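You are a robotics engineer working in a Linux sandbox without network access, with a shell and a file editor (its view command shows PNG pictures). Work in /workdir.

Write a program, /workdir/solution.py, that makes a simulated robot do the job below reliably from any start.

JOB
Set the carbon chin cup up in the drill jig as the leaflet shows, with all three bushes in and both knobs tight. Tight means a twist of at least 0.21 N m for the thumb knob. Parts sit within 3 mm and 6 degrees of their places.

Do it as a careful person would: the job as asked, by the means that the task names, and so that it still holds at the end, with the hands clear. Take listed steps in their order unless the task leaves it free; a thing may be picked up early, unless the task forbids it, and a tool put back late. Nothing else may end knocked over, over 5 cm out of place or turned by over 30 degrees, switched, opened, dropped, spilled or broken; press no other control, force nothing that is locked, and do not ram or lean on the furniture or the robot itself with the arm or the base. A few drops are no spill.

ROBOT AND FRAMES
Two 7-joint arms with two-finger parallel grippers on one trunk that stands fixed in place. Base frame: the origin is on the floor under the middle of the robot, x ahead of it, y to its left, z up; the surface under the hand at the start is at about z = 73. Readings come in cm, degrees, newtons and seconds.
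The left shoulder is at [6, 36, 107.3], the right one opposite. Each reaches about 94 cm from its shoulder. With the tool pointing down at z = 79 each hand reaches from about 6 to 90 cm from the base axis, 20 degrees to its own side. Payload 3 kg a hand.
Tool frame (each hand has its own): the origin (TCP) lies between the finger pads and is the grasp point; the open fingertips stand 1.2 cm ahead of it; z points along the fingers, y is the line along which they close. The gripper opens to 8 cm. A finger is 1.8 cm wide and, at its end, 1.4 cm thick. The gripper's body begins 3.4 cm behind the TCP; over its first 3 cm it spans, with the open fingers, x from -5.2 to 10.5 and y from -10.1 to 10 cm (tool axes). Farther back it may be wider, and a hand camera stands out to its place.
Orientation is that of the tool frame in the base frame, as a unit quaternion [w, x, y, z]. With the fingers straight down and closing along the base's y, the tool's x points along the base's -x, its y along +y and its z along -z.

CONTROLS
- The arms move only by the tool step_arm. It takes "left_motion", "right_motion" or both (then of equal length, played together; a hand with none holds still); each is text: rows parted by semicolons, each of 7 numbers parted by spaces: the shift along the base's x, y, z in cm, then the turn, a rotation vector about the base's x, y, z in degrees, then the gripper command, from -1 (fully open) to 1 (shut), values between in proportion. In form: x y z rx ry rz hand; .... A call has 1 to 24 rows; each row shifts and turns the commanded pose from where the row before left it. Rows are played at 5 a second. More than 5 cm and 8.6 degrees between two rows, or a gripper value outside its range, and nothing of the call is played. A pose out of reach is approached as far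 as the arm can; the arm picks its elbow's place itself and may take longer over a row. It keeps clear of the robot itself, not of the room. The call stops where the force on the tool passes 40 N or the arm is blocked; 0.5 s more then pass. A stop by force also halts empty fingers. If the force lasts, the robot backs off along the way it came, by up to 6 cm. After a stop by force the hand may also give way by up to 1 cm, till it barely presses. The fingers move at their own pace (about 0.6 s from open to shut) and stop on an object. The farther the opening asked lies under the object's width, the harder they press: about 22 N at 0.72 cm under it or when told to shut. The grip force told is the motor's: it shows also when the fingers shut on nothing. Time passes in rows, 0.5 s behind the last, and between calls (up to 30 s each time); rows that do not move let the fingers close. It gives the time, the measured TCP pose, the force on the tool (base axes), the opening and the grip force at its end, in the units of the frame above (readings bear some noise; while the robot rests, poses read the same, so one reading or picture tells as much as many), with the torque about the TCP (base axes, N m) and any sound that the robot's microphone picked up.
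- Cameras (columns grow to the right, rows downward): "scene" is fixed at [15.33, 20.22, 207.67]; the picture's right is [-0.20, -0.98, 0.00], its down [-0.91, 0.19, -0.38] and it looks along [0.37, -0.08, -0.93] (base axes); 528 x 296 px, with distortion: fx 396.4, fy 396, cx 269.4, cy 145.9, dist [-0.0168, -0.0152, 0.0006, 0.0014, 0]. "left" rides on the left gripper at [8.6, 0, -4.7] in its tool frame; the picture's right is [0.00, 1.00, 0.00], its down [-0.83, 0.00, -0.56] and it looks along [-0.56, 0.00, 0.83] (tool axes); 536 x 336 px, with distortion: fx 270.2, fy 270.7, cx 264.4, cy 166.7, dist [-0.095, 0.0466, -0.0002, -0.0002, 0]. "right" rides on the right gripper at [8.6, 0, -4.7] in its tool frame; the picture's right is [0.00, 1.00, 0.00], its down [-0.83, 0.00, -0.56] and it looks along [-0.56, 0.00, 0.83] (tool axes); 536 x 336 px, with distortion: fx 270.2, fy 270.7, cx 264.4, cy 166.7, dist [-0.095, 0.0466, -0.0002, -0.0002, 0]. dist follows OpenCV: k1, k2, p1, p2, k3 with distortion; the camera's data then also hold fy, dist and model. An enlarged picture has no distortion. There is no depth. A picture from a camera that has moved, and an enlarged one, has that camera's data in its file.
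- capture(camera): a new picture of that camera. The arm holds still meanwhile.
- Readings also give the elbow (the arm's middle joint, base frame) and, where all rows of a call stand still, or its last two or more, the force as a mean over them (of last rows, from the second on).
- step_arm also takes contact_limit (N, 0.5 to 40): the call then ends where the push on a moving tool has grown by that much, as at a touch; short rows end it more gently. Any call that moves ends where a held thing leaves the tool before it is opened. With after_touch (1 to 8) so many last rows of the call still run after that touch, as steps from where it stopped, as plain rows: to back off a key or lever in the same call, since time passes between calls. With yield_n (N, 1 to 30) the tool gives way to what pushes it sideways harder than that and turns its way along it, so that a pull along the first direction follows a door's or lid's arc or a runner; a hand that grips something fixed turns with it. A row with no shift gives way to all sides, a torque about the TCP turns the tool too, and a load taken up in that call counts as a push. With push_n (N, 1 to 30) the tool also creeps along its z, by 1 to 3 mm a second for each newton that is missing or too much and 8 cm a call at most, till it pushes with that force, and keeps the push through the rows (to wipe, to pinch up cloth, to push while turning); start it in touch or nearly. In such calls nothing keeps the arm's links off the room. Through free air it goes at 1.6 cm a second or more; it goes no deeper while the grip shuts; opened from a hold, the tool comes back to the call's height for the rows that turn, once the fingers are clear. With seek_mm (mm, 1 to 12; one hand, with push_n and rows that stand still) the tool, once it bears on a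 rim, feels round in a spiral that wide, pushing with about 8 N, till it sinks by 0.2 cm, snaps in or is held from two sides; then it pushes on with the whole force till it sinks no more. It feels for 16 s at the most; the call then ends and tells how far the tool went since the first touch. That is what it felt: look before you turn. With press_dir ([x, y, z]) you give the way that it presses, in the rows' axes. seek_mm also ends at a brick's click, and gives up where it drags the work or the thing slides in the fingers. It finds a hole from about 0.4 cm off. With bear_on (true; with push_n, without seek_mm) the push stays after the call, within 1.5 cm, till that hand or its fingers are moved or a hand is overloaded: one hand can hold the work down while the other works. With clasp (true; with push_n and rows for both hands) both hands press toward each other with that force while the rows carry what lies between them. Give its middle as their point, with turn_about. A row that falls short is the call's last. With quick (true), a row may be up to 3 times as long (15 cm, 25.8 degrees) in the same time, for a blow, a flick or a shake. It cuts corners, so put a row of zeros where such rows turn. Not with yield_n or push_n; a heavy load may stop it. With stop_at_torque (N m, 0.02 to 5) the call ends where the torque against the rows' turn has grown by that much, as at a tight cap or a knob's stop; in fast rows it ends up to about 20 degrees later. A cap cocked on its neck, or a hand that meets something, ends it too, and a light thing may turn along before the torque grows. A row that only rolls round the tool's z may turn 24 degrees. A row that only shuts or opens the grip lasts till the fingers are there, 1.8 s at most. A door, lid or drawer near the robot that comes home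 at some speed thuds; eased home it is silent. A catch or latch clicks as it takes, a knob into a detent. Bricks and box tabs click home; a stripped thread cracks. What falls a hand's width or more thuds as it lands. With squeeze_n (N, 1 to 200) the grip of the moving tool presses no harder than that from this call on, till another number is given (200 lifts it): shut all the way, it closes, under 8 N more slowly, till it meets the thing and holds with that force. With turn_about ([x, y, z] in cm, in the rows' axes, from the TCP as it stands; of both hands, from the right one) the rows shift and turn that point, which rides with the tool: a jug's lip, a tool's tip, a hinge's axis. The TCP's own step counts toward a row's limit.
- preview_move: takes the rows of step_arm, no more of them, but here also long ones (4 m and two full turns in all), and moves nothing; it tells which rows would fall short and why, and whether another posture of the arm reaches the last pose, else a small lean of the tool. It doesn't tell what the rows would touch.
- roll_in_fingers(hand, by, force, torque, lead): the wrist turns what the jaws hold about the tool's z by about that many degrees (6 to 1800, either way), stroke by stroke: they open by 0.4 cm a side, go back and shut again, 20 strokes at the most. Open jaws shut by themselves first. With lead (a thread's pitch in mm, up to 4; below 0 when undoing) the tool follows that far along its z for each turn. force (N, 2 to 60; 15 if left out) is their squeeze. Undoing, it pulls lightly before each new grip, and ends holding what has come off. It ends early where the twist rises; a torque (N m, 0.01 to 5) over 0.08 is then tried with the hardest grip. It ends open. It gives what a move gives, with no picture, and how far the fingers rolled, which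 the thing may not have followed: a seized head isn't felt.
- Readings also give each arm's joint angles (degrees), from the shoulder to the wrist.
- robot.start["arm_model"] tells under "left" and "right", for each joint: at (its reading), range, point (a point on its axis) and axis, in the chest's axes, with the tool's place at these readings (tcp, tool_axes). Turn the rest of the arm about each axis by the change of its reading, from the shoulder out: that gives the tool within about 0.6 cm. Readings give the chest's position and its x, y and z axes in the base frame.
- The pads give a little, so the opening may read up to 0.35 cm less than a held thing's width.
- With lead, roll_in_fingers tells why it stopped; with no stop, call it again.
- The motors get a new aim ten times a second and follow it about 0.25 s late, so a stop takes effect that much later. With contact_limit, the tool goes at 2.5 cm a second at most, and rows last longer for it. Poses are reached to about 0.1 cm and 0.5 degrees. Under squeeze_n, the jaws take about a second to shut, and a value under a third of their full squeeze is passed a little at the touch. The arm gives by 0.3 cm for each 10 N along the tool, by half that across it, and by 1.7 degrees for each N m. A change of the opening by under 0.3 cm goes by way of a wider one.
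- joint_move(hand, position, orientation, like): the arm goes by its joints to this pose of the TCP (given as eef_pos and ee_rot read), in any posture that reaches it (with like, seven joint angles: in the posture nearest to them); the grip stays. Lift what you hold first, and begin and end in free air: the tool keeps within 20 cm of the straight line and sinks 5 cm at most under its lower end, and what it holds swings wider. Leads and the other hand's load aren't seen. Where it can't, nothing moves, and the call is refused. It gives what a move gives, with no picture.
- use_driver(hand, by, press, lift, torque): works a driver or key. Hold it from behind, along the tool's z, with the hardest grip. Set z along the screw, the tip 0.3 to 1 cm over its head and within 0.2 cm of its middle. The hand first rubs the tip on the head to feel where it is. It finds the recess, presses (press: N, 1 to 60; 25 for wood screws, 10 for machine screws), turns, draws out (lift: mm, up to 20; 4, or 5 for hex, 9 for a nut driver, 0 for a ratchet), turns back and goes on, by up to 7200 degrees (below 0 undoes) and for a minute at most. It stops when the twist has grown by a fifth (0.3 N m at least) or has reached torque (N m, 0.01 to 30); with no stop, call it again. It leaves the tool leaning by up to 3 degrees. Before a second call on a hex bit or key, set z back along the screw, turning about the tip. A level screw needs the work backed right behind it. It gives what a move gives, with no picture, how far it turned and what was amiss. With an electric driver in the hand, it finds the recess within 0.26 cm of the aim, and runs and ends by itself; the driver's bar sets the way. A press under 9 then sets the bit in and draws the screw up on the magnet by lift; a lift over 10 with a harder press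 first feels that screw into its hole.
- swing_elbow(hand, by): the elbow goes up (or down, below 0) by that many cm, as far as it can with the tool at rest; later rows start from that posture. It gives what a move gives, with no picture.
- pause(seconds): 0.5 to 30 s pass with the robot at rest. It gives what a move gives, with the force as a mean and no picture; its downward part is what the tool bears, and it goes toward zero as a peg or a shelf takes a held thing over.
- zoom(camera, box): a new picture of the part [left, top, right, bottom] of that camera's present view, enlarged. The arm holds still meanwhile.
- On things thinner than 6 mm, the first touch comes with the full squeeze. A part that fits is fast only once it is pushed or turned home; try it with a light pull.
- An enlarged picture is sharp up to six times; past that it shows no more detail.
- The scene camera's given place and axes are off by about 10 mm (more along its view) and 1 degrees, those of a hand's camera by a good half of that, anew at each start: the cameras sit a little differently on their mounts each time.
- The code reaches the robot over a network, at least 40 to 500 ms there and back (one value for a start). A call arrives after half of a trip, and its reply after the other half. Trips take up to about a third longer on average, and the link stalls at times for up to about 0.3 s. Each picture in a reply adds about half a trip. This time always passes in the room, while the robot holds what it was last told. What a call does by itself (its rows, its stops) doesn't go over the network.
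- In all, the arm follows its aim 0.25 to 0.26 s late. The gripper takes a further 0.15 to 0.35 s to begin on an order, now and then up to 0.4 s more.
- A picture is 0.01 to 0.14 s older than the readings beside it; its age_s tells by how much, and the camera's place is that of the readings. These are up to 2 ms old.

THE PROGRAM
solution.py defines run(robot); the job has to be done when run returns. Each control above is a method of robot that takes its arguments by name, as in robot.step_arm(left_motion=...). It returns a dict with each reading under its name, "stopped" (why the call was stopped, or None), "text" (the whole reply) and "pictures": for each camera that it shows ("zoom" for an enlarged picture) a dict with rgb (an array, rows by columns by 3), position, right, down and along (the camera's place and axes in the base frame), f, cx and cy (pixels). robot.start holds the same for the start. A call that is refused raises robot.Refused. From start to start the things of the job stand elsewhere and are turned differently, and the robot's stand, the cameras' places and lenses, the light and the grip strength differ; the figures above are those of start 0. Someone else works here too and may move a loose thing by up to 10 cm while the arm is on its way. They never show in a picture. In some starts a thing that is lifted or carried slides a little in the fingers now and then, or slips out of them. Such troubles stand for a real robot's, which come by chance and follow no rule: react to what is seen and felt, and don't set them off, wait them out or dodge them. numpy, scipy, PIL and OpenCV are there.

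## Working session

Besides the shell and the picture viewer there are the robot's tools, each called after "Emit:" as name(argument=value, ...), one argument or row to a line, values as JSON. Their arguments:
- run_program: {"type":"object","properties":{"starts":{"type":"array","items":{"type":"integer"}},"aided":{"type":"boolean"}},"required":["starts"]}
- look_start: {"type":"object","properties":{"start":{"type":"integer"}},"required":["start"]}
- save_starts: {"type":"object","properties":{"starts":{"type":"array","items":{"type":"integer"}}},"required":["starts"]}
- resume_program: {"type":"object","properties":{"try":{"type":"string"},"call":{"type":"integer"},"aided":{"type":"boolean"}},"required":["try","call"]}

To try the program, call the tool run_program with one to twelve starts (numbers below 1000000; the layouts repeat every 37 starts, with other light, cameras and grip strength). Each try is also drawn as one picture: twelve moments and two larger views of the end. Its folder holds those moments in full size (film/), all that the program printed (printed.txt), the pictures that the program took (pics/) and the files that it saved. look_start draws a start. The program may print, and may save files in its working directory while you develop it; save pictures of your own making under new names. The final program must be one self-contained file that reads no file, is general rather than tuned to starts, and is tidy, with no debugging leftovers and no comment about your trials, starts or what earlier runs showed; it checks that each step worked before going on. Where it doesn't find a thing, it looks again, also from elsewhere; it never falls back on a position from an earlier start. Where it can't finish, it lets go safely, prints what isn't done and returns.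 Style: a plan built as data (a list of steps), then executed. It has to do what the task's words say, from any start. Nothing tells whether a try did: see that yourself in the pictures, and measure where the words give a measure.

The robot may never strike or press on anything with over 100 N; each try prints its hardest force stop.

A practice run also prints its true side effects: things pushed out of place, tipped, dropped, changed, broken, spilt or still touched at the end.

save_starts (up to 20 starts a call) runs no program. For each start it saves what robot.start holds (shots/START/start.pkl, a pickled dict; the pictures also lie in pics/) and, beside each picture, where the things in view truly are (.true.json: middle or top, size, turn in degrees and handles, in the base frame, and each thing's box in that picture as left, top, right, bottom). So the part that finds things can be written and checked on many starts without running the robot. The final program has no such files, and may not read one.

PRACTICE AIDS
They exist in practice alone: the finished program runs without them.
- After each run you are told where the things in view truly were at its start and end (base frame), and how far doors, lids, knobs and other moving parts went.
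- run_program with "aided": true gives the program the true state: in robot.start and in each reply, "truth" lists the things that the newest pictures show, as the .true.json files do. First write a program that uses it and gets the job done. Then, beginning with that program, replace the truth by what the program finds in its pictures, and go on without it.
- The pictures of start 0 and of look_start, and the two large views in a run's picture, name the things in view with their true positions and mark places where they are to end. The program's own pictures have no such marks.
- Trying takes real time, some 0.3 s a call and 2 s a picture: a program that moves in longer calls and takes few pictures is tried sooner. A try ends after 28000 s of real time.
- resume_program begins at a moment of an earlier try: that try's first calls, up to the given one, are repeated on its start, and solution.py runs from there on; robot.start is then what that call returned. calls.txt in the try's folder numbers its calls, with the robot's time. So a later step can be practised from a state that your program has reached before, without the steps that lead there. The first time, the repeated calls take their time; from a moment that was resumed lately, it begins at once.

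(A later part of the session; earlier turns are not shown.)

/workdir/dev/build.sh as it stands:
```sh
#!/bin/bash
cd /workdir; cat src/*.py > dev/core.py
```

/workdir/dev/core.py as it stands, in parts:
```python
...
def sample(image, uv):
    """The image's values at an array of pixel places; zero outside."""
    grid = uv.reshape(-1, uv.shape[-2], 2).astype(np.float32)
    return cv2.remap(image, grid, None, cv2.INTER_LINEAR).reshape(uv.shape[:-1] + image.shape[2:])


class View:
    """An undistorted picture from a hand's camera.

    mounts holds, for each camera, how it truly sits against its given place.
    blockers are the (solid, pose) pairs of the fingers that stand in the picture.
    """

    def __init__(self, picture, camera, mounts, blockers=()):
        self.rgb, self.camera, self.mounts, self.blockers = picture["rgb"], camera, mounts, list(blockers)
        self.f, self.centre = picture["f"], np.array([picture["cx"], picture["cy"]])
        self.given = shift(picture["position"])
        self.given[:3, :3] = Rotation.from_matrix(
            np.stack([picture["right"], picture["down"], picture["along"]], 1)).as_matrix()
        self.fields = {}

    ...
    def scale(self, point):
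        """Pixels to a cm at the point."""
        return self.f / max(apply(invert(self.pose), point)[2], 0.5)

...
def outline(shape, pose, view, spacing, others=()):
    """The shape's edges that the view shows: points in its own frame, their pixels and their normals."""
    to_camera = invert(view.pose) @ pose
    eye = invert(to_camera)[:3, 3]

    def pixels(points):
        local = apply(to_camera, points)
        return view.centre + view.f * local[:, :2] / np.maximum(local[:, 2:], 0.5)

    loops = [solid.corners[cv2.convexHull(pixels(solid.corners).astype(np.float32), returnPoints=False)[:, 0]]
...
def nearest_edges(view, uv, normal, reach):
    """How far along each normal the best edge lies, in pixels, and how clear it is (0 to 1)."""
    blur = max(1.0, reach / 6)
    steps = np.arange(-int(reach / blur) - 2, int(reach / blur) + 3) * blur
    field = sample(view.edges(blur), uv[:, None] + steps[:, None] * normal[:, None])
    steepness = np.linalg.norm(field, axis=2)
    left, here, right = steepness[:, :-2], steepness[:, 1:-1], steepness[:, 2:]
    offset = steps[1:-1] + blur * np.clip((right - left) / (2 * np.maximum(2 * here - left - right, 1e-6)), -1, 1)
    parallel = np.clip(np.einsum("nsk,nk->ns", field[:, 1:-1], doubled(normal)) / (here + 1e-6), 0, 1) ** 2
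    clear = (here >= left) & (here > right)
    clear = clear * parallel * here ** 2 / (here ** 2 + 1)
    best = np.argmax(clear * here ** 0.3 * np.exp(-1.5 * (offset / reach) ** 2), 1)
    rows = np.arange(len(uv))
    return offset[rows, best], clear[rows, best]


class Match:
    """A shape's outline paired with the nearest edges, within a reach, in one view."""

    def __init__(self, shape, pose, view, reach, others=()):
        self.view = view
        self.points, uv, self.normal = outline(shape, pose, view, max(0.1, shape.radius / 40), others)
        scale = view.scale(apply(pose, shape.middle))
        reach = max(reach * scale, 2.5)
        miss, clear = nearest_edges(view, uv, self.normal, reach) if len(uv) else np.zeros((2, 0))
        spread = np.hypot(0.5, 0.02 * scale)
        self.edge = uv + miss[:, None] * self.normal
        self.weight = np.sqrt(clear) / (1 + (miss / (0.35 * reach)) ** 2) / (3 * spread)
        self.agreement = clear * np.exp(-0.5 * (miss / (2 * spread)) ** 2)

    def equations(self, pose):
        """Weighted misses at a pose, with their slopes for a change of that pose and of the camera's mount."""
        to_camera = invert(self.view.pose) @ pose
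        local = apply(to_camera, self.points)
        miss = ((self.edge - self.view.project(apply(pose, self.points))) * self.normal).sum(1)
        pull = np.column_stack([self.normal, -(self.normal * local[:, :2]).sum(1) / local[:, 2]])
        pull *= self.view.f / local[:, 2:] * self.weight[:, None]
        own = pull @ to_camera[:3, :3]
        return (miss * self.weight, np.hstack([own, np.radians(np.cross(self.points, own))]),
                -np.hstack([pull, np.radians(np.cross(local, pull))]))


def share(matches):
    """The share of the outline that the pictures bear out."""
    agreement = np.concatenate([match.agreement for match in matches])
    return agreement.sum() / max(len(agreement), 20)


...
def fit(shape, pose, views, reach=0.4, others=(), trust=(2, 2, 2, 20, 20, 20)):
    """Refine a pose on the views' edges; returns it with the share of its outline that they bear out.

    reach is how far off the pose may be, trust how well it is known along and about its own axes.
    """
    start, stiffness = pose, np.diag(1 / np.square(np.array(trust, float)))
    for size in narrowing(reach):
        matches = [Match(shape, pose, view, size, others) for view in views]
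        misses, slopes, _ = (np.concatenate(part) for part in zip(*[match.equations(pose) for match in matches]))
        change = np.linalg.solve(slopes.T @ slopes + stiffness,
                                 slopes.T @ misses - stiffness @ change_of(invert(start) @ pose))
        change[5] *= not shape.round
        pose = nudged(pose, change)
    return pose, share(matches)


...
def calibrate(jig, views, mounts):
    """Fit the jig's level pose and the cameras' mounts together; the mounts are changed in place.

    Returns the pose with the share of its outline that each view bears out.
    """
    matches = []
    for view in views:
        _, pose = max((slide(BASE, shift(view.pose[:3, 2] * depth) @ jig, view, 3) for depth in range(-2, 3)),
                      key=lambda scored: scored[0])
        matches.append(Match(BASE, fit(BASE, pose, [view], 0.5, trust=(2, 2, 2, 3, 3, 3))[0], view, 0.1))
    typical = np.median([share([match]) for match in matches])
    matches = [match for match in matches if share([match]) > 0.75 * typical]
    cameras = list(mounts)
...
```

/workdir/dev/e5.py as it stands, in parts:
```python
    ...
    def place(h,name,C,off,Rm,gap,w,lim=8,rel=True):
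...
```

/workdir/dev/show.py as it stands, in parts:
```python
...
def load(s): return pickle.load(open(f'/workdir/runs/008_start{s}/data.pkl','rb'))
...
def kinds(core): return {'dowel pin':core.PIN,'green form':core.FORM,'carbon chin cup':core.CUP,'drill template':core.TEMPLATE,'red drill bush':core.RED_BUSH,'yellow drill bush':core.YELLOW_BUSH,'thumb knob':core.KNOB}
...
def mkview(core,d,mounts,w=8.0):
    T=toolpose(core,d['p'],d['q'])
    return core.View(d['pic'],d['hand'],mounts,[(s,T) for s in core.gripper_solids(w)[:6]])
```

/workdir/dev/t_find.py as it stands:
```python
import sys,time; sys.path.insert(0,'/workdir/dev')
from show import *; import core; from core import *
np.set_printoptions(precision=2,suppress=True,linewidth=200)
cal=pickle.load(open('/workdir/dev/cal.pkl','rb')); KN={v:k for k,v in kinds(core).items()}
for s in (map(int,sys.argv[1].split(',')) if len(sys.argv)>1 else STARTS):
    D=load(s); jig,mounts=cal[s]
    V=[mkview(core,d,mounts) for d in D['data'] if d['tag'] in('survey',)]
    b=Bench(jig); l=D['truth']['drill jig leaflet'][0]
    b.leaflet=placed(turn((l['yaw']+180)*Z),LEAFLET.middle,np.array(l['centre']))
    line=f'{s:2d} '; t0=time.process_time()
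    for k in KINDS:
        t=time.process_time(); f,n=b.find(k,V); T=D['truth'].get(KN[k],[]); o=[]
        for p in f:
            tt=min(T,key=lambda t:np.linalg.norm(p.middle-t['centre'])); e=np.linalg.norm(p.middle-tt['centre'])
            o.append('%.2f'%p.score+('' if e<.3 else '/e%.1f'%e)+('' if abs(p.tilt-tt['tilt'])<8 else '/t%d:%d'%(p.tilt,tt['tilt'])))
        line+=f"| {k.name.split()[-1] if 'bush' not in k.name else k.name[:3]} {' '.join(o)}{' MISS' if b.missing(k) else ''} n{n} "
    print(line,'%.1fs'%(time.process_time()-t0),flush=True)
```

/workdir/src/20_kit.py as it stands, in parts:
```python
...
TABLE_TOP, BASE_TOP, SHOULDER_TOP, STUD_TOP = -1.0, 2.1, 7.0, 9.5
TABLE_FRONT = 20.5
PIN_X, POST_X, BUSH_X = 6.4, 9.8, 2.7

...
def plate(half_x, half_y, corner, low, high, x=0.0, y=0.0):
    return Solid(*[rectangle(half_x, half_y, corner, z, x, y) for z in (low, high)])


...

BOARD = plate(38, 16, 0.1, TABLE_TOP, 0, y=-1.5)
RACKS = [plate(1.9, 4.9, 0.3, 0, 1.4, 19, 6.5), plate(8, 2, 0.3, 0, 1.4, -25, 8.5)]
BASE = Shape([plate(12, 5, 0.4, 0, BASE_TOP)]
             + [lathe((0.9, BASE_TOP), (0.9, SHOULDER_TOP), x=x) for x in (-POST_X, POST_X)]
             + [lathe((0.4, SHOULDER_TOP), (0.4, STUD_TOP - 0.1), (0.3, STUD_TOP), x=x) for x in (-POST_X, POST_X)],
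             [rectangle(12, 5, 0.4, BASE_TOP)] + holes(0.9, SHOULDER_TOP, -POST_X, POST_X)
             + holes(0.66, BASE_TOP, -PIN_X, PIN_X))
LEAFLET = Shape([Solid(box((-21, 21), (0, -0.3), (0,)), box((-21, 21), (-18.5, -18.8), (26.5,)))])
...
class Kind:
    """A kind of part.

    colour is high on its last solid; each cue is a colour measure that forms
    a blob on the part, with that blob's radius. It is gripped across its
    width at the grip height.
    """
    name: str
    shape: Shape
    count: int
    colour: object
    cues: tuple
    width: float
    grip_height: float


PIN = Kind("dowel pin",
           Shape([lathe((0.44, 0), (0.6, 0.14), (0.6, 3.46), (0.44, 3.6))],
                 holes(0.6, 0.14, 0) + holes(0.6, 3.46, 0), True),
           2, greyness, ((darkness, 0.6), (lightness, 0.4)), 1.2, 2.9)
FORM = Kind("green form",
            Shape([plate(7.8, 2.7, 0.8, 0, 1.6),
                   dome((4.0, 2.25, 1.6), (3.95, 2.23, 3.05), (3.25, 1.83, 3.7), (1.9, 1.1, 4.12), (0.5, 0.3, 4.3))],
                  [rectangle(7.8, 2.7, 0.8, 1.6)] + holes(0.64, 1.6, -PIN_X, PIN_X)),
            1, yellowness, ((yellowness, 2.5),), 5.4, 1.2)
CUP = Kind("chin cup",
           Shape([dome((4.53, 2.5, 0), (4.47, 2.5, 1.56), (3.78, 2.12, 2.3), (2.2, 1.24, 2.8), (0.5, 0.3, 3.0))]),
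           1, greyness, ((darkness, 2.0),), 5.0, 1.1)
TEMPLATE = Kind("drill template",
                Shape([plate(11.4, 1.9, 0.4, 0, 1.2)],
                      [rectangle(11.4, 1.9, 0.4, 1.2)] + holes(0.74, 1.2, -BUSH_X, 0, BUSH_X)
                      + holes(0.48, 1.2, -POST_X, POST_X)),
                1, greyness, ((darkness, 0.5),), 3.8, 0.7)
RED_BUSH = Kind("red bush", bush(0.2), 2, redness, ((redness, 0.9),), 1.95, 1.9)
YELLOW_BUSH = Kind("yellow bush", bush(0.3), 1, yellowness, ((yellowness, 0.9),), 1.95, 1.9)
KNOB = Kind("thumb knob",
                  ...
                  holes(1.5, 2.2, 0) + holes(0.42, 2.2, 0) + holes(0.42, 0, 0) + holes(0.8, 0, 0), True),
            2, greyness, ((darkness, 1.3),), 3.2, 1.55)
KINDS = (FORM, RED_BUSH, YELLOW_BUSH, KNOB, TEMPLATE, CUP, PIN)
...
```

View /workdir/pics/a.png

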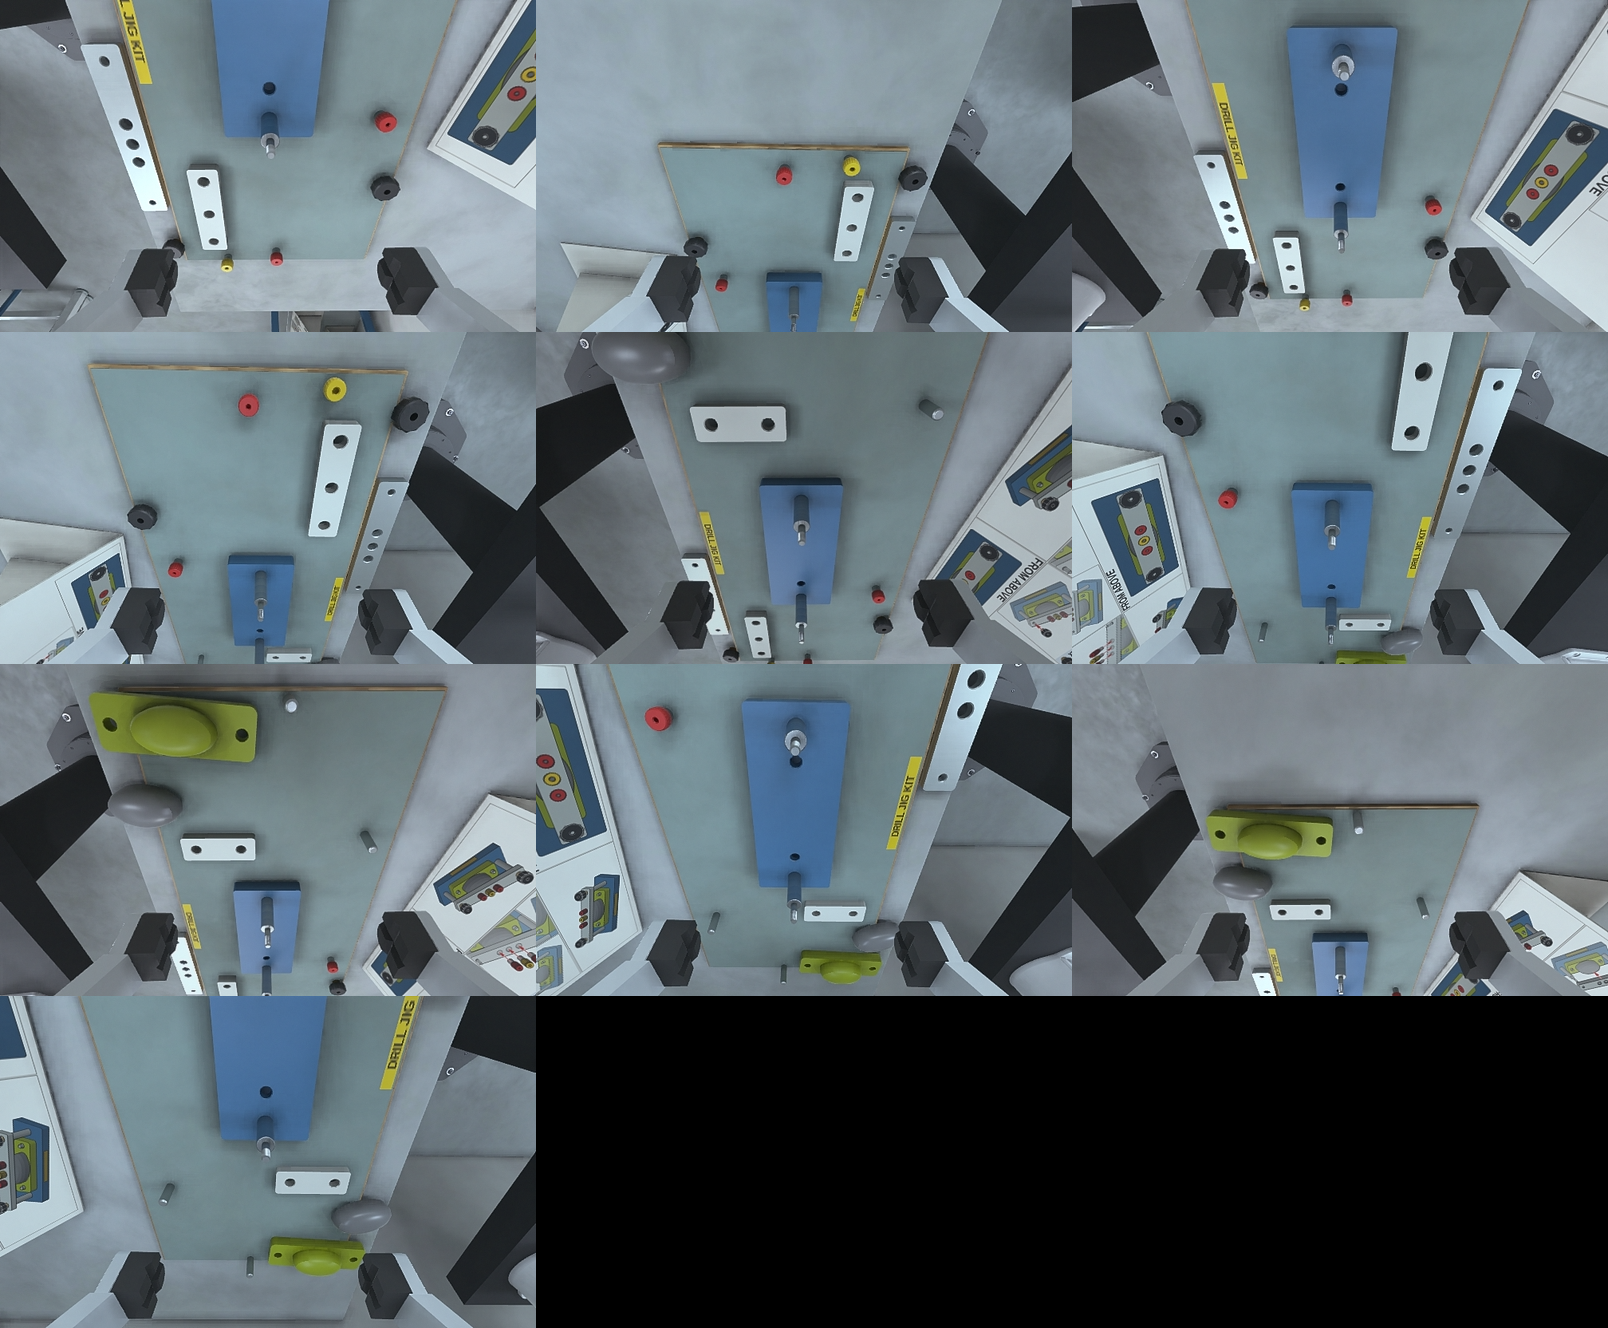

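```bash
cd /workdir && cat > src/10_geometry.py <<'E'
from dataclasses import dataclass
from functools import cached_property

import cv2
import numpy as np
from scipy import ndimage
from scipy.spatial import ConvexHull
from scipy.spatial.transform import Rotation

# ---------------------------------------------------------------------------
# Geometry. Lengths are in cm, angles in degrees, poses are 4 x 4 matrices.
# ---------------------------------------------------------------------------

X, Y, Z = np.eye(3)


def length(vector):
    return np.sqrt(np.einsum("...k,...k->...", vector, vector))


def unit(vector):
    return vector / np.maximum(length(vector), 1e-9)[..., None]


def shift(*offset):
    pose = np.eye(4)
    pose[:3, 3] = np.ravel(offset)
    return pose


def turn(vector):
    """The pose of a rotation vector."""
    pose = np.eye(4)
    pose[:3, :3] = cv2.Rodrigues(np.radians(np.asarray(vector, float)))[0]
    return pose


def turn_of(pose):
    return Rotation.from_matrix(pose[:3, :3]).as_rotvec(degrees=True)


def angle(first, second):
    return np.degrees(np.arccos(np.clip(unit(first) @ unit(second), -1, 1)))


def swing(start, end):
    """The shortest rotation vector that takes one direction to another."""
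    axis = np.cross(start, end)
    if length(axis) < 1e-6:
        axis = np.cross(start, X if abs(start[0]) < 0.9 else Y)
    return unit(axis) * angle(start, end)


def bearing(vector):
    return np.degrees(np.arctan2(vector[1], vector[0]))


def heading(degrees):
    return turn(degrees * Z)[:3, 0]


def invert(pose):
    inverse = np.eye(4)
    inverse[:3, :3] = pose[:3, :3].T
    inverse[:3, 3] = -pose[:3, 3] @ pose[:3, :3]
    return inverse


def apply(pose, points):
    return points @ pose[:3, :3].T + pose[:3, 3]


def placed(pose, local, point):
    """The pose, shifted so that its local point lies at the given point."""
    return shift(point - apply(pose, local)) @ pose


def nudged(pose, change):
    """The pose after a shift and a turn in its own axes."""
    return pose @ shift(change[:3]) @ turn(change[3:])


def change_of(pose):
    return np.append(pose[:3, 3], turn_of(pose))


def lattice(first, second, reach, step):
    """Offsets a step apart, within a reach, in the plane of two directions."""
    steps = np.mgrid[-int(reach / step):int(reach / step) + 1, -int(reach / step):int(reach / step) + 1]
    offsets = step * steps.reshape(2, -1).T @ np.array([first, second])
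    return offsets[length(offsets) <= reach + step / 2]


def oval(half_x, half_y, z, x=0.0):
    arc = np.linspace(0, 2 * np.pi, 32 if half_x > 2 else 20, endpoint=False)
    return np.stack([x + half_x * np.cos(arc), half_y * np.sin(arc), np.full(len(arc), z)], 1)


def circle(radius, z, x=0.0):
    return oval(radius, radius, z, x)


def rectangle(half_x, half_y, corner, z, x=0.0, y=0.0):
    quarters = [(1, 1), (-1, 1), (-1, -1), (1, -1)]
    return np.array([[x + sx * (half_x - corner) + corner * np.cos(arc),
                      y + sy * (half_y - corner) + corner * np.sin(arc), z]
                     for k, (sx, sy) in enumerate(quarters)
                     for arc in (k + np.linspace(0, 1, 4)) * np.pi / 2])


def box(xs, ys, zs):
    return np.array([[x, y, z] for x in xs for y in ys for z in zs], float)


class Body:
    """The bounds of a set of corners."""

    def __init__(self, corners):
        self.corners = corners
        self.size = np.ptp(corners, axis=0)
        self.middle = corners.min(0) + self.size / 2
        self.radius = length(corners - self.middle).max()


class Solid(Body):
    """A convex body round some sets of points."""

    def __init__(self, *point_sets):
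        super().__init__(np.vstack(point_sets))
        self.hull = ConvexHull(self.corners)
        planes = np.unique(self.hull.equations.round(4), axis=0).astype(np.float32)
        self.normals, self.offsets = planes[:, :3], planes[:, 3:]

    def beyond_faces(self, points):
        return self.normals @ points.reshape(-1, 3).T.astype(np.float32) + self.offsets

    def distance(self, points):
        """How far the points lie outside at the least; negative inside."""
        return self.beyond_faces(points).max(0)

    def hides(self, points, eye):
        """Which of the points the body hides from the eye."""
        start, end = self.beyond_faces(points) + 0.015, self.beyond_faces(eye)
        meets = start / (start - end + 1e-9)
        entry = (meets * (start > 0)).max(0)
        leave = np.where((start <= 0) & (end > 0), meets, 1).min(0)
        return (entry < leave) & ~((start > 0) & (end > 0)).any(0)

    @cached_property
    def skin(self):
        """Points all over the surface."""
        points, step = [self.corners], max(0.4, self.radius / 25)
        for a, b, c in self.corners[self.hull.simplices]:
            count = int(length(np.array([b - a, c - b, a - c])).max() / step * 1.5) + 2
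            u, v = np.meshgrid(*[np.linspace(0, 1, count)] * 2)
            inside = u + v <= 1.0001
            points.append(a + np.outer(u[inside], b - a) + np.outer(v[inside], c - a))
        points = np.vstack(points)
        return points[np.unique(np.round(points / step), axis=0, return_index=True)[1]]


class Shape(Body):
    """Convex solids with the rims that show on them. z is up from the underside."""

    def __init__(self, solids, rims=(), round_part=False):
        super().__init__(np.vstack([solid.corners for solid in solids]))
        self.solids, self.rims, self.round = solids, list(rims), round_part

    @cached_property
    def skin(self):
        return np.vstack([solid.skin for solid in self.solids])


E
cat > src/30_vision.py <<'E'
# ---------------------------------------------------------------------------
# Fitting shapes to the edges in pictures
# ---------------------------------------------------------------------------

def sample(image, uv):
    """The image's values at an array of pixel places; zero outside."""
    grid = uv.reshape(-1, uv.shape[-2], 2).astype(np.float32)
    values = cv2.remap(image, grid, None, cv2.INTER_LINEAR)
    return values.reshape(uv.shape[:-1] + image.shape[2:]).astype(np.float32)


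class View:
    """An undistorted picture from a hand's camera.

    mounts holds, for each camera, how it truly sits against its given place.
    blockers are the (solid, pose) pairs of the grippers that stand in the picture.
    """

    def __init__(self, picture, camera, mounts, blockers=()):
        self.rgb, self.camera, self.mounts, self.blockers = picture["rgb"], camera, mounts, list(blockers)
        self.f, self.centre = picture["f"], np.array([picture["cx"], picture["cy"]])
        self.given = shift(picture["position"])
        self.given[:3, :3] = Rotation.from_matrix(
            np.stack([picture["right"], picture["down"], picture["along"]], 1)).as_matrix()
        self.fields = {}

    @property
    def pose(self):
        return self.given @ self.mounts[self.camera]

    @property
    def eye(self):
        return self.pose[:3, 3]

    def pixels(self, local):
        return self.centre + self.f * local[..., :2] / np.maximum(local[..., 2:], 0.5)

    def project(self, points):
        return self.pixels(apply(invert(self.pose), points))

    def at_height(self, uv, z):
        rays = np.column_stack([(uv - self.centre) / self.f, np.ones(len(uv))]) @ self.pose[:3, :3].T
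        return self.eye + rays * (z - self.eye[2]) / rays[:, 2:]

    def scale(self, point):
        """Pixels to a cm at the point."""
        return self.f / max(apply(invert(self.pose), point)[2], 0.5)

    def shows(self, uv, border=3):
        rows, columns = self.rgb.shape[:2]
        u, v = uv[..., 0], uv[..., 1]
        return (u > border) & (u < columns - 1 - border) & (v > border) & (v < rows - 1 - border)

    def sees(self, points, others=()):
        """Which points lie in the picture, and behind neither the blockers nor other (solid, pose) pairs."""
        seen, eye = self.shows(self.project(points)), self.eye
        rays = unit(points - eye)
        for solid, pose in self.blockers + list(others):
            towards = apply(pose, solid.middle) - eye
            near = seen & (towards @ towards - (rays @ towards) ** 2 < solid.radius ** 2)
            if near.any():
                back = invert(pose)
                seen[near] = ~solid.hides(apply(back, points[near]), apply(back, eye))
        return seen

    def uncovered(self, others=()):
        """A mask of the pixels that neither the blockers nor other (solid, pose) pairs cover."""
        mask = np.ones(self.rgb.shape[:2], np.uint8)
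        for solid, pose in self.blockers + list(others):
            local = apply(invert(self.pose) @ pose, solid.skin)
            uv = self.pixels(local[local[:, 2] > 1])
            if len(uv) > 2:
                cv2.fillConvexPoly(mask, cv2.convexHull(uv.astype(np.int32)), 0)
        return mask

    def edges(self, uv, blur):
        """The colour edges at some pixels, at a blur in pixels, in units of a clear edge's steepness.

        The two values are the steepness times the cosine and the sine of twice
        the edge's direction, so that light-to-dark and dark-to-light read alike.
        """
        blur = 2 ** (max(round(np.log2(blur) * 2), 0) / 2)
        if blur not in self.fields:
            image = cv2.GaussianBlur(self.rgb.astype(np.float32), (0, 0), 0.8 * blur)
            dx, dy = (cv2.Sobel(image, -1, *order, scale=1 / 8) for order in ((1, 0), (0, 1)))
            field = np.dstack([(dx * dx - dy * dy) @ np.ones(3, np.float32), (dx * dy) @ np.full(3, 2, np.float32)])
            steepness = np.sqrt(length(field)) + 1e-6
            light = cv2.blur(image[..., 1], (15, 15))
            clear = 2 * np.percentile(steepness[::3, ::3], 40) + (0.02 * light + 0.5) / blur
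            self.fields[blur] = (field * (200 / (steepness * clear))[..., None]).astype(np.int16)
        return sample(self.fields[blur], uv) / 200


def outline(shape, pose, view, spacing, others=()):
    """The shape's edges that the view shows: points in its own frame, their pixels and their normals."""
    to_camera = invert(view.pose) @ pose
    eye = invert(to_camera)[:3, 3]
    loops = [solid.corners[cv2.convexHull(view.pixels(apply(to_camera, solid.corners)).astype(np.float32),
                                          returnPoints=False)[:, 0]] for solid in shape.solids] + shape.rims
    starts = np.vstack(loops)
    sides = np.vstack([part for loop in loops for part in (loop[1:], loop[:1])]) - starts
    lengths = length(sides) + 1e-9
    ends = np.cumsum(lengths)
    along = np.arange(spacing / 2, ends[-1], spacing)
    side = np.searchsorted(ends, along)
    ahead = sides[side] / lengths[side, None]
    points = starts[side] + ahead * (lengths[side] - ends[side] + along)[:, None]
    seen = view.sees(apply(pose, points), others)
    for solid in shape.solids:
        seen[seen] = ~solid.hides(points[seen], eye)
    uv, next_uv = (view.pixels(apply(to_camera, points[seen] + step * ahead[seen])) for step in (0, 0.01))
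    return points[seen], uv, unit(next_uv - uv)[:, ::-1] * (1, -1)


def doubled(normal):
    return np.stack([normal[:, 0] ** 2 - normal[:, 1] ** 2, 2 * normal[:, 0] * normal[:, 1]], 1)


def nearest_edges(view, uv, normal, reach):
    """How far along each normal the best edge lies, in pixels, and how clear it is (0 to 1)."""
    blur = max(1.0, reach / 6)
    steps = np.arange(-int(reach / blur) - 2, int(reach / blur) + 3) * blur
    field = view.edges(uv[:, None] + steps[:, None] * normal[:, None], blur)
    steepness = length(field)
    left, here, right = steepness[:, :-2], steepness[:, 1:-1], steepness[:, 2:]
    offset = steps[1:-1] + blur * np.clip((right - left) / (2 * np.maximum(2 * here - left - right, 1e-6)), -1, 1)
    parallel = np.clip(np.einsum("nsk,nk->ns", field[:, 1:-1], doubled(normal)) / (here + 1e-6), 0, 1) ** 2
    clear = ((here >= left) & (here > right)) * parallel * here ** 2 / (here ** 2 + 1)
    best = np.argmax(clear * here ** 0.3 * np.exp(-1.5 * (offset / reach) ** 2), 1)
    rows = np.arange(len(uv))
    return offset[rows, best], clear[rows, best]


class Match:
    """A shape's outline paired with the nearest edges, within a reach, in one view."""

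    def __init__(self, shape, pose, view, reach, others=()):
        self.view = view
        self.points, uv, self.normal = outline(shape, pose, view, max(0.1, shape.radius / 40), others)
        scale = view.scale(apply(pose, self.points.mean(0) if len(uv) else shape.middle))
        reach = max(reach * scale, 2.5)
        miss, clear = nearest_edges(view, uv, self.normal, reach) if len(uv) else np.zeros((2, 0))
        spread = np.hypot(0.5, 0.02 * scale)
        self.edge = uv + miss[:, None] * self.normal
        self.weight = np.sqrt(clear) / (1 + (miss / (0.35 * reach)) ** 2) / (3 * spread)
        self.agreement = clear * np.exp(-0.5 * (miss / (2 * spread)) ** 2)

    def equations(self, pose):
        """Weighted misses at a pose, with their slopes for a change of that pose and of the camera's mount."""
        to_camera = invert(self.view.pose) @ pose
        local = apply(to_camera, self.points)
        miss = ((self.edge - self.view.pixels(local)) * self.normal).sum(1)
        pull = np.column_stack([self.normal, -(self.normal * local[:, :2]).sum(1) / local[:, 2]])
        pull *= self.view.f / local[:, 2:] * self.weight[:, None]
        own = pull @ to_camera[:3, :3]
        return (miss * self.weight, np.hstack([own, np.radians(np.cross(self.points, own))]),
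                -np.hstack([pull, np.radians(np.cross(local, pull))]))


def share(matches):
    """The share of the outline that the pictures bear out."""
    agreement = np.concatenate([match.agreement for match in matches])
    return agreement.sum() / max(len(agreement), 20)


def fit(shape, pose, views, reach=0.4, others=(), trust=(1, 1, 1, 12, 12, 12)):
    """Refine a pose on the views' edges; returns it with the share of its outline that they bear out.

    reach is how far off the pose may be, trust how well it is known along and about its own axes.
    """
    start, stiffness = pose, np.diag(1 / np.square(np.array(trust, float)))
    for size in [reach, *np.geomspace(reach, 0.06, int(np.log(reach / 0.06) / 0.35) + 2)]:
        matches = [Match(shape, pose, view, size, others) for view in views]
        misses, slopes, _ = (np.concatenate(part) for part in zip(*[match.equations(pose) for match in matches]))
        change = np.linalg.solve(slopes.T @ slopes + stiffness,
                                 slopes.T @ misses - stiffness @ change_of(invert(start) @ pose))
        change[5] *= not shape.round
        pose = nudged(pose, change)
    return pose, share(matches)


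def sweep(shape, pose, views, offsets, grain, others=()):
    """Try the outline at some offsets, a grain apart; returns the best one's score and the pose there."""
    scores, count = np.zeros(len(offsets)), 8
    for view in views:
        points, _, normal = outline(shape, pose, view, max(0.3, shape.radius / 12), others)
        if len(points):
            back = invert(view.pose)
            uv = view.pixels(apply(back @ pose, points) + (offsets @ back[:3, :3].T)[:, None])
            field = view.edges(uv, grain * view.scale(apply(pose, shape.middle)))
            scores += (np.einsum("onk,nk->on", field, doubled(normal)) / np.hypot(length(field), 1.5)).sum(1)
            count += len(points)
    return scores.max() / count, shift(offsets[np.argmax(scores)]) @ pose


def best_sweeps(shape, poses, views, offsets, grain, others=()):
    """(score, pose) of a sweep from each of the poses, the best first."""
    return sorted((sweep(shape, pose, views, offsets, grain, others) for pose in poses), key=lambda pair: -pair[0])


def calibrate(jig, views, mounts):
    """Fit the jig's level pose and the cameras' mounts together; the mounts are changed in place.

    Returns the pose with the share of its outline that each view bears out.
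    """
    matches = []
    for view in views:
        right, down, along = view.pose[:3, :3].T
        depths = [shift(along * depth) @ jig for depth in range(-2, 3)]
        _, pose = best_sweeps(BASE, depths, [view], lattice(right, down, 3, 0.3), 0.3)[0]
        matches.append(Match(BASE, fit(BASE, pose, [view], 0.5, trust=(2, 2, 2, 3, 3, 3))[0], view, 0.1))
    typical = np.median([share([match]) for match in matches])
    matches = [match for match in matches if share([match]) >= 0.75 * typical]
    cameras = list(mounts)
    stiffness = np.diag(1 / np.square([5, 5, 5, 20] + [0.6, 0.6, 0.9, 1, 1, 1] * len(cameras)))
    for reach in (None, None, 0.3, 0.2, 0.15, 0.1, 0.1):
        matrix = stiffness.copy()
        target = -stiffness @ np.concatenate([np.zeros(4)] + [change_of(mount) for mount in mounts.values()])
        matches = [Match(BASE, jig, view, reach) for view in views] if reach else matches
        for match in matches:
            misses, by_pose, by_mount = match.equations(jig)
            slopes = np.zeros((len(misses), len(target)))
            slopes[:, :4] = by_pose[:, [0, 1, 2, 5]]
            slopes[:, 4 + 6 * cameras.index(match.view.camera):][:, :6] = by_mount
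            matrix += slopes.T @ slopes
            target += slopes.T @ misses
        change = np.linalg.solve(matrix, target)
        jig = jig @ shift(change[:3]) @ turn(change[3] * Z)
        for k, camera in enumerate(cameras):
            mounts[camera] = nudged(mounts[camera], change[4 + 6 * k:][:6])
    return jig, np.array([share([match]) for match in matches])


E
cat > src/40_bench.py <<'E'
# ---------------------------------------------------------------------------
# What stands on the bench, and how it is found in pictures
# ---------------------------------------------------------------------------

LIKELY = 0.42
CELL = 0.25


@dataclass(eq=False)
class Part:
    kind: Kind
    pose: np.ndarray
    score: float
    seated: bool = False

    @property
    def middle(self):
        return apply(self.pose, self.kind.shape.middle)

    @property
    def tilt(self):
        return angle(self.pose[:3, 2], Z)


def bulges(image, radius):
    """How much each pixel of an image looks like the middle of a light blob of that radius."""
    smooth = cv2.GaussianBlur(image.astype(np.float32), (0, 0), 0.75 * radius)
    xx, yy, xy = (cv2.Sobel(smooth, -1, *order, scale=radius ** 2 / 4) for order in ((2, 0), (0, 2), (1, 1)))
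    return np.maximum(-(xx + yy) / 2 - 0.7 * np.hypot((xx - yy) / 2, xy), 0)


def stances(kind):
    """Ways in which a part may lie, in groups from the likeliest on."""
    if not kind.shape.round:
        return [[turn(yaw * Z) for yaw in np.linspace(0, 180, int(2.8 * kind.shape.radius), endpoint=False)]]
    if kind is PIN:
        return [[np.eye(4)], [turn(yaw * Z) @ turn(90 * Y) for yaw in range(0, 180, 15)]]
    return [[np.eye(4)], [turn(180 * Y)] + [turn(yaw * Z) @ turn(tilt * Y)
                                            for tilt, step in ((90, 24), (45, 45)) for yaw in range(0, 360, step)]]


def colour_share(kind, pose, views, others):
    """The share of the part's last solid that shows its colour."""
    *rest, last = kind.shape.solids
    points = apply(pose, 0.7 * last.corners[::3] + 0.3 * last.middle)
    others = others + [(solid, pose) for solid in rest]
    values = []
    for view in views:
        uv = view.project(points[view.sees(points, others)])
        if len(uv):
            values.extend(kind.colour(sample(view.rgb, uv)) > 0.25)
    return np.mean(values) if values else 0.0


class Bench:
    """The jig, the leaflet and the parts, as last seen."""

    def __init__(self, jig):
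        self.jig, self.leaflet, self.parts = jig, [], []

    def bodies(self, but=None):
        """(solid, pose) for all that stands on the board and the table, but for one part."""
        return [(solid, self.jig) for solid in BASE.solids + RACKS] + self.leaflet + [
            (solid, part.pose) for part in self.parts if part is not but for solid in part.kind.shape.solids]

    def bodies_near(self, point, distance, but=None):
        return [(solid, pose) for solid, pose in self.bodies(but)
                if length(apply(pose, solid.middle) - point) < solid.radius + distance]

    def ledges(self):
        """(solid, pose) for the plates on which a part may rest."""
        return [(solid, self.jig) for solid in (TABLE, BOARD, BASE.solids[0], *RACKS)] + [
            (part.kind.shape.solids[0], part.pose) for part in self.parts
            if part.seated and part.kind in (FORM, TEMPLATE)]

    def floor(self, points):
        """The height of the highest ledge at each point."""
        heights = np.full(len(points), self.jig[2, 3] + TABLE_TOP)
        for solid, pose in self.ledges()[1:]:
            over = (np.abs(apply(invert(pose), points) - solid.middle) < solid.size / 2)[:, :2].all(1)
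            heights[over] = np.maximum(heights[over], apply(pose, solid.middle)[2] + solid.size[2] / 2)
        return heights

    def missing(self, kind):
        return kind.count - sum(part.kind is kind for part in self.parts)

    def cue_map(self, grid, views, masks, cue, radius):
        """How well the views agree on a blob of a cue at each point of a level grid."""
        total, weights = np.zeros(grid.shape[:2]), np.full(grid.shape[:2], 0.3)
        for view, mask in zip(views, masks):
            uv = view.project(grid).astype(np.float32)
            seen = cv2.erode(cv2.remap(mask, uv, None, cv2.INTER_NEAREST), np.ones((7, 7), np.uint8))
            if seen.any():
                flat = cv2.remap(view.rgb, uv, None, cv2.INTER_LINEAR, borderMode=cv2.BORDER_REPLICATE)
                strength = np.sqrt(bulges(cue(flat.astype(np.float32)), radius / CELL))
                weight = seen * (30 / length(grid - view.eye)) ** 3
                total += weight * (strength + cv2.dilate(strength, np.ones((5, 5), np.uint8)))
                weights += weight
        return total / weights

    def seeds(self, kind, views):
        """Points on the ledges over which the views show an unexplained cue of the kind, the likeliest first."""
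        found = []
        masks = [view.uncovered(self.leaflet) for view in views]
        for ledge, pose in self.ledges():
            (x0, y0, _), (x1, y1, top) = ledge.corners.min(0), ledge.corners.max(0)
            x, y = np.mgrid[x0 - 3:x1 + 3:CELL, y0 - 3:y1 + 3:CELL]
            grid = apply(pose, np.dstack([x, y, np.full_like(x, top)]))
            inside = (x > x0 - 1) & (x < x1 + 1) & (y > y0 - 1) & (y < y1 + 1)
            for cue, radius, height in kind.cues:
                strength = self.cue_map(grid + height * Z, views, masks, cue, radius)
                peaks = inside & (strength == ndimage.maximum_filter(strength, int(2 * radius / CELL) + 5))
                peaks &= strength > 0.15
                points, strengths = grid[peaks], strength[peaks]
                lowest = np.min([self.floor(points + offset) for offset in circle(1, 0)[::5]], axis=0)
                keep = lowest < points[:, 2] + 0.3
                for solid, where in self.bodies():
                    keep &= solid.distance(apply(invert(where), points + height * Z)) > 0.35
                found += zip(strengths[keep], points[keep])
        return [point for _, point in sorted(found, key=lambda seed: -seed[0])]

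    def best_views(self, kind, pose, views, others):
        """Up to three of the views that show a part at this pose most fully and finely."""
        points = apply(pose, kind.shape.corners[::5])
        worth = [np.mean(view.sees(points, others)) ** 2 * view.scale(points.mean(0)) for view in views]
        return [views[k] for k in np.argsort(worth)[::-1][:3] if worth[k] > 0.3 * max(worth)]

    def judge(self, kind, pose, views, reach, but=None):
        """The part that fits the views best from this pose on, with its score."""
        others = self.bodies_near(apply(pose, kind.shape.middle), kind.shape.radius + 10, but)
        if not views:
            return Part(kind, pose, 0.0)
        pose, score = fit(kind.shape, pose, views, reach, others)
        part = Part(kind, pose, score * min(1.0, colour_share(kind, pose, views, others) / 0.7))
        corners = apply(pose, kind.shape.corners)
        rests = -1.5 < np.percentile(corners[:, 2] - self.floor(corners), 5) < 1.0
        apart = all(solid.distance(apply(invert(where), part.middle))[0] > 0 for solid, where in others)
        part.score *= rests and apart
        return part

    def match(self, kind, point, views):
        """The part that best explains the views round a point of a ledge."""
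        shape, best = kind.shape, Part(kind, shift(point), 0.0)
        others = self.bodies_near(point, shape.radius + 10)
        grain = 0.17 + 0.02 * shape.radius
        for group in stances(kind):
            poses = [placed(stance, shape.middle, point) for stance in group]
            poses = [shift((point[2] - apply(pose, shape.corners)[:, 2].min()) * Z) @ pose for pose in poses]
            chosen = self.best_views(kind, poses[0], views, others)
            swept = best_sweeps(shape, poses, chosen, lattice(X, Y, 1.1 + 0.2 * shape.radius, grain), grain)
            for rough, pose in swept[:2]:
                if rough > max(0.2, 0.85 * swept[0][0]):
                    part = self.judge(kind, pose, self.best_views(kind, pose, views, others), 1.5 * grain)
                    best = max(best, part, key=lambda candidate: candidate.score)
        return best

    def find(self, kind, views):
        """Add the missing parts of a kind that the views show."""
        found = []
        for count, point in enumerate(self.seeds(kind, views)[:20]):
            wanted = self.missing(kind)
            if len(found) >= wanted and found[wanted - 1].score > 0.7 - 0.02 * count:
                break
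            found.append(self.match(kind, point, views))
            found.sort(key=lambda part: -part.score)
            found = [part for k, part in enumerate(found) if part.score > LIKELY and all(
                length(part.middle - other.middle) > kind.width for other in found[:k])]
        self.parts += found[:self.missing(kind)]
        return found, count


E
python3 - <<'E'
k=open('/workdir/src/20_kit.py').read()
k=k.replace("TABLE_FRONT = 20.5\n","").replace("BOARD = plate(","TABLE = plate(54, 28, 0.1, TABLE_TOP - 1, TABLE_TOP, y=-8.5)\nBOARD = plate(")
k=k.replace("((darkness, 0.6), (lightness, 0.4))","((darkness, 0.6, 1.2), (lightness, 0.4, 3.5))").replace("((yellowness, 2.5),)","((yellowness, 2.5, 2.0),)").replace("((darkness, 2.0),)","((darkness, 2.0, 1.5),)").replace("((darkness, 0.5),)","((darkness, 0.5, 1.1),)").replace("((redness, 0.9),)","((redness, 0.9, 1.5),)").replace("((yellowness, 0.9),)","((yellowness, 0.9, 1.5),)").replace("((darkness, 1.3),)","((darkness, 1.3, 1.5),)").replace("with that blob's radius.","with that blob's radius and height.")
open('/workdir/src/20_kit.py','w').write(k)
t=open('/workdir/dev/t_find.py').read()
t=t.replace("b.leaflet=placed(turn((l['yaw']+180)*Z),LEAFLET.middle,np.array(l['centre']))","b.leaflet=[(LEAFLET.solids[0],placed(turn((l['yaw']+180)*Z),LEAFLET.middle,np.array(l['centre'])))]")
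open('/workdir/dev/t_find.py','w').write(t)
E
dev/build.sh; export OMP_NUM_THREADS=1 OPENBLAS_NUM_THREADS=1; (python3 dev/t_find.py 2,3,4,7,8,9 & python3 dev/t_find.py 11,13,14,15,17,18; wait)
```

```text
11 | form 0.79 n5 | red 0.75 0.73 n2 | yel 0.68 n2 | knob 0.58 0.54 n8 | template 0.75 n1 | cup  MISS n19 | pin 0.59 0.58 n9  27.3s
 2 | form  MISS n19 | red 0.74 0.66 n3 | yel 0.73 n1 | knob 0.64 0.58 n6 | template 0.81 0.43/e7.3 0.42/e7.1 n3 | cup  MISS n19 | pin 0.59 0.51 n14  43.0s
13 | form  MISS n19 | red 0.70 0.54 n9 | yel 0.72 n1 | knob 0.66 0.64 n3 | template 0.65 0.46/e28.2 0.45/e27.1 n5 | cup  MISS n19 | pin 0.60 0.48/e0.4 n18  46.8s
 3 | form 0.76 n3 | red 0.69 0.65 n3 | yel 0.49 n11 | knob 0.64 0.63 n4 | template 0.77 n1 | cup  MISS n19 | pin 0.59 0.43/e12.0/t83:0 n14  27.9s
 4 | form  MISS n19 | red 0.73 0.71 n2 | yel 0.72 n1 | knob 0.66 0.66 n3 | template 0.69 n2 | cup  MISS n19 | pin 0.64 0.44 0.43/e6.3/t81:0 n13  39.3s
14 | form  MISS n19 | red 0.70 0.69 n2 | yel 0.70 n1 | knob 0.63 0.62 n5 | template 0.76 n2 | cup  MISS n19 | pin 0.67 0.58 0.44/e17.2/t84:0 n14  39.0s
 7 | form  MISS n19 | red 0.73 0.70 n2 | yel 0.65 n3 | knob 0.64 0.59 n6 | template 0.80 0.43/e7.3 n2 | cup  MISS n19 | pin 0.70 0.62 n19  46.0s
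15 | form  MISS n19 | red 0.70 0.62 n5 | yel  MISS n19 | knob 0.67 0.59 n6 | template 0.81 n1 | cup  MISS n19 | pin 0.68 MISS n19  49.7s
17 | form 0.77 n5 | red 0.75 0.68 n3 | yel 0.65 n3 | knob 0.61 0.56 0.52/e20.0/t91:0 n7 | template 0.89 n1 | cup  MISS n19 | pin 0.50 0.49/e11.4/t92:0 n11  24.0s
 8 | form  MISS n19 | red 0.75 0.67 n2 | yel 0.69 n1 | knob 0.66 0.65 n3 | template 0.79 0.47/e6.8 n3 | cup  MISS n19 | pin 0.68 0.58 0.45/e17.3/t82:0 n11  37.4s
18 | form  MISS n19 | red 0.74 0.74 n2 | yel 0.63 n4 | knob 0.59 0.55 n8 | template 0.67/e0.3 n2 | cup  MISS n19 | pin 0.58 0.58 0.44/e10.4/t80:0 n13  30.9s
 9 | form  MISS n19 | red 0.78 0.71 n2 | yel 0.66 n2 | knob 0.63 0.62 n5 | template 0.76 n1 | cup  MISS n19 | pin 0.66 MISS n19  25.4s
```

```bash
cd /workdir && cat > dev/t_seed.py <<'E'
import sys,time; sys.path.insert(0,'/workdir/dev')
from show import *; import core; from core import *
np.set_printoptions(precision=2,suppress=True,linewidth=200)
cal=pickle.load(open('/workdir/dev/cal.pkl','rb')); KN={v:k for k,v in kinds(core).items()}
ims=[]
for s in map(int,sys.argv[1].split(',')):
    D=load(s); jig,mounts=cal[s]
    V=[mkview(core,d,mounts) for d in D['data'] if d['tag'] in('survey',)]
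    b=Bench(jig); l=D['truth']['drill jig leaflet'][0]
    b.leaflet=[(LEAFLET.solids[0],placed(turn((l['yaw']+180)*Z),LEAFLET.middle,np.array(l['centre'])))]
    for kn in sys.argv[2].split(','):
        k=getattr(core,kn); S=np.array(b.seeds(k,V))
        for t in D['truth'][KN[k]]:
            d=length(S[:,:2]-t['centre'][:2]); i=int(np.argmax(d<k.shape.radius*.3+1.2)); p=b.match(k,S[i],V)
            print(s,kn,t['centre'],t['tilt'],'rank',i,'of',len(S),'d %.1f'%d[i],'z',S[i][2].round(1),'score %.2f'%p.score,p.middle-t['centre'],'%.0f'%p.tilt)
        x,y=np.mgrid[54:-54:-CELL,-36:20:CELL]; 
        for cue,r,h in k.cues:
            g=apply(jig,np.dstack([x,y,np.full_like(x,h)])); m=b.cue_map(g,V,[v.uncovered(b.leaflet) for v in V],cue,r)
            ims.append(np.clip(m.T*250,0,255))
grid(ims,'/workdir/pics/a.png',3,1.2)
E
python3 dev/t_seed.py 2,9,15 FORM,CUP,PIN
```

```text
2 FORM [68.3, 48.1, 76.1] 0 rank 0 of 27 d 40.1 z 74.0 score 0.03 [  4.97 -41.95  -0.45] 3
2 CUP [71.2, 38.6, 75.5] 0 rank 0 of 80 d 35.9 z 73.0 score 0.32 [-27.46 -25.85  -0.89] 8
2 PIN [50.6, 35.5, 75.8] 0 rank 19 of 713 d 0.2 z 74.0 score 0.59 [-0.01  0.01 -0.07] 1
2 PIN [52.2, 17.6, 75.8] 0 rank 22 of 713 d 0.4 z 74.0 score 0.51 [-0.01 -0.05 -0.08] 2
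9 FORM [50.3, 31.5, 76.1] 0 rank 0 of 29 d 71.2 z 74.1 score 0.03 [  3.8  -70.5    0.38] 2
9 CUP [44.4, 22.5, 75.4] 12 rank 0 of 76 d 54.5 z 74.1 score 0.20 [ 29.95 -43.2    0.31] 3
9 PIN [61.3, 33.9, 75.8] 0 rank 9 of 716 d 0.2 z 74.1 score 0.40 [ 0.06 -0.29  0.22] 2
9 PIN [72.3, 17.7, 75.8] 0 rank 21 of 716 d 0.3 z 74.1 score 0.66 [ 0.   -0.02  0.07] 1
15 FORM [58.1, 39.6, 76.1] 0 rank 0 of 30 d 5.5 z 74.0 score 0.31 [-2.73 -1.34  0.01] 0
15 CUP [64.6, 27.6, 75.5] 0 rank 0 of 74 d 19.9 z 74.0 score 0.21 [-12.06 -12.98   0.02] 5
15 PIN [48.3, 22.9, 74.8] 0 rank 45 of 653 d 0.5 z 73.0 score 0.67 [-0.07  0.03  0.01] 1
15 PIN [46.6, 5.0, 74.8] 0 rank 18 of 653 d 0.2 z 73.0 score 0.68 [-0.07  0.07 -0.04] 0
```

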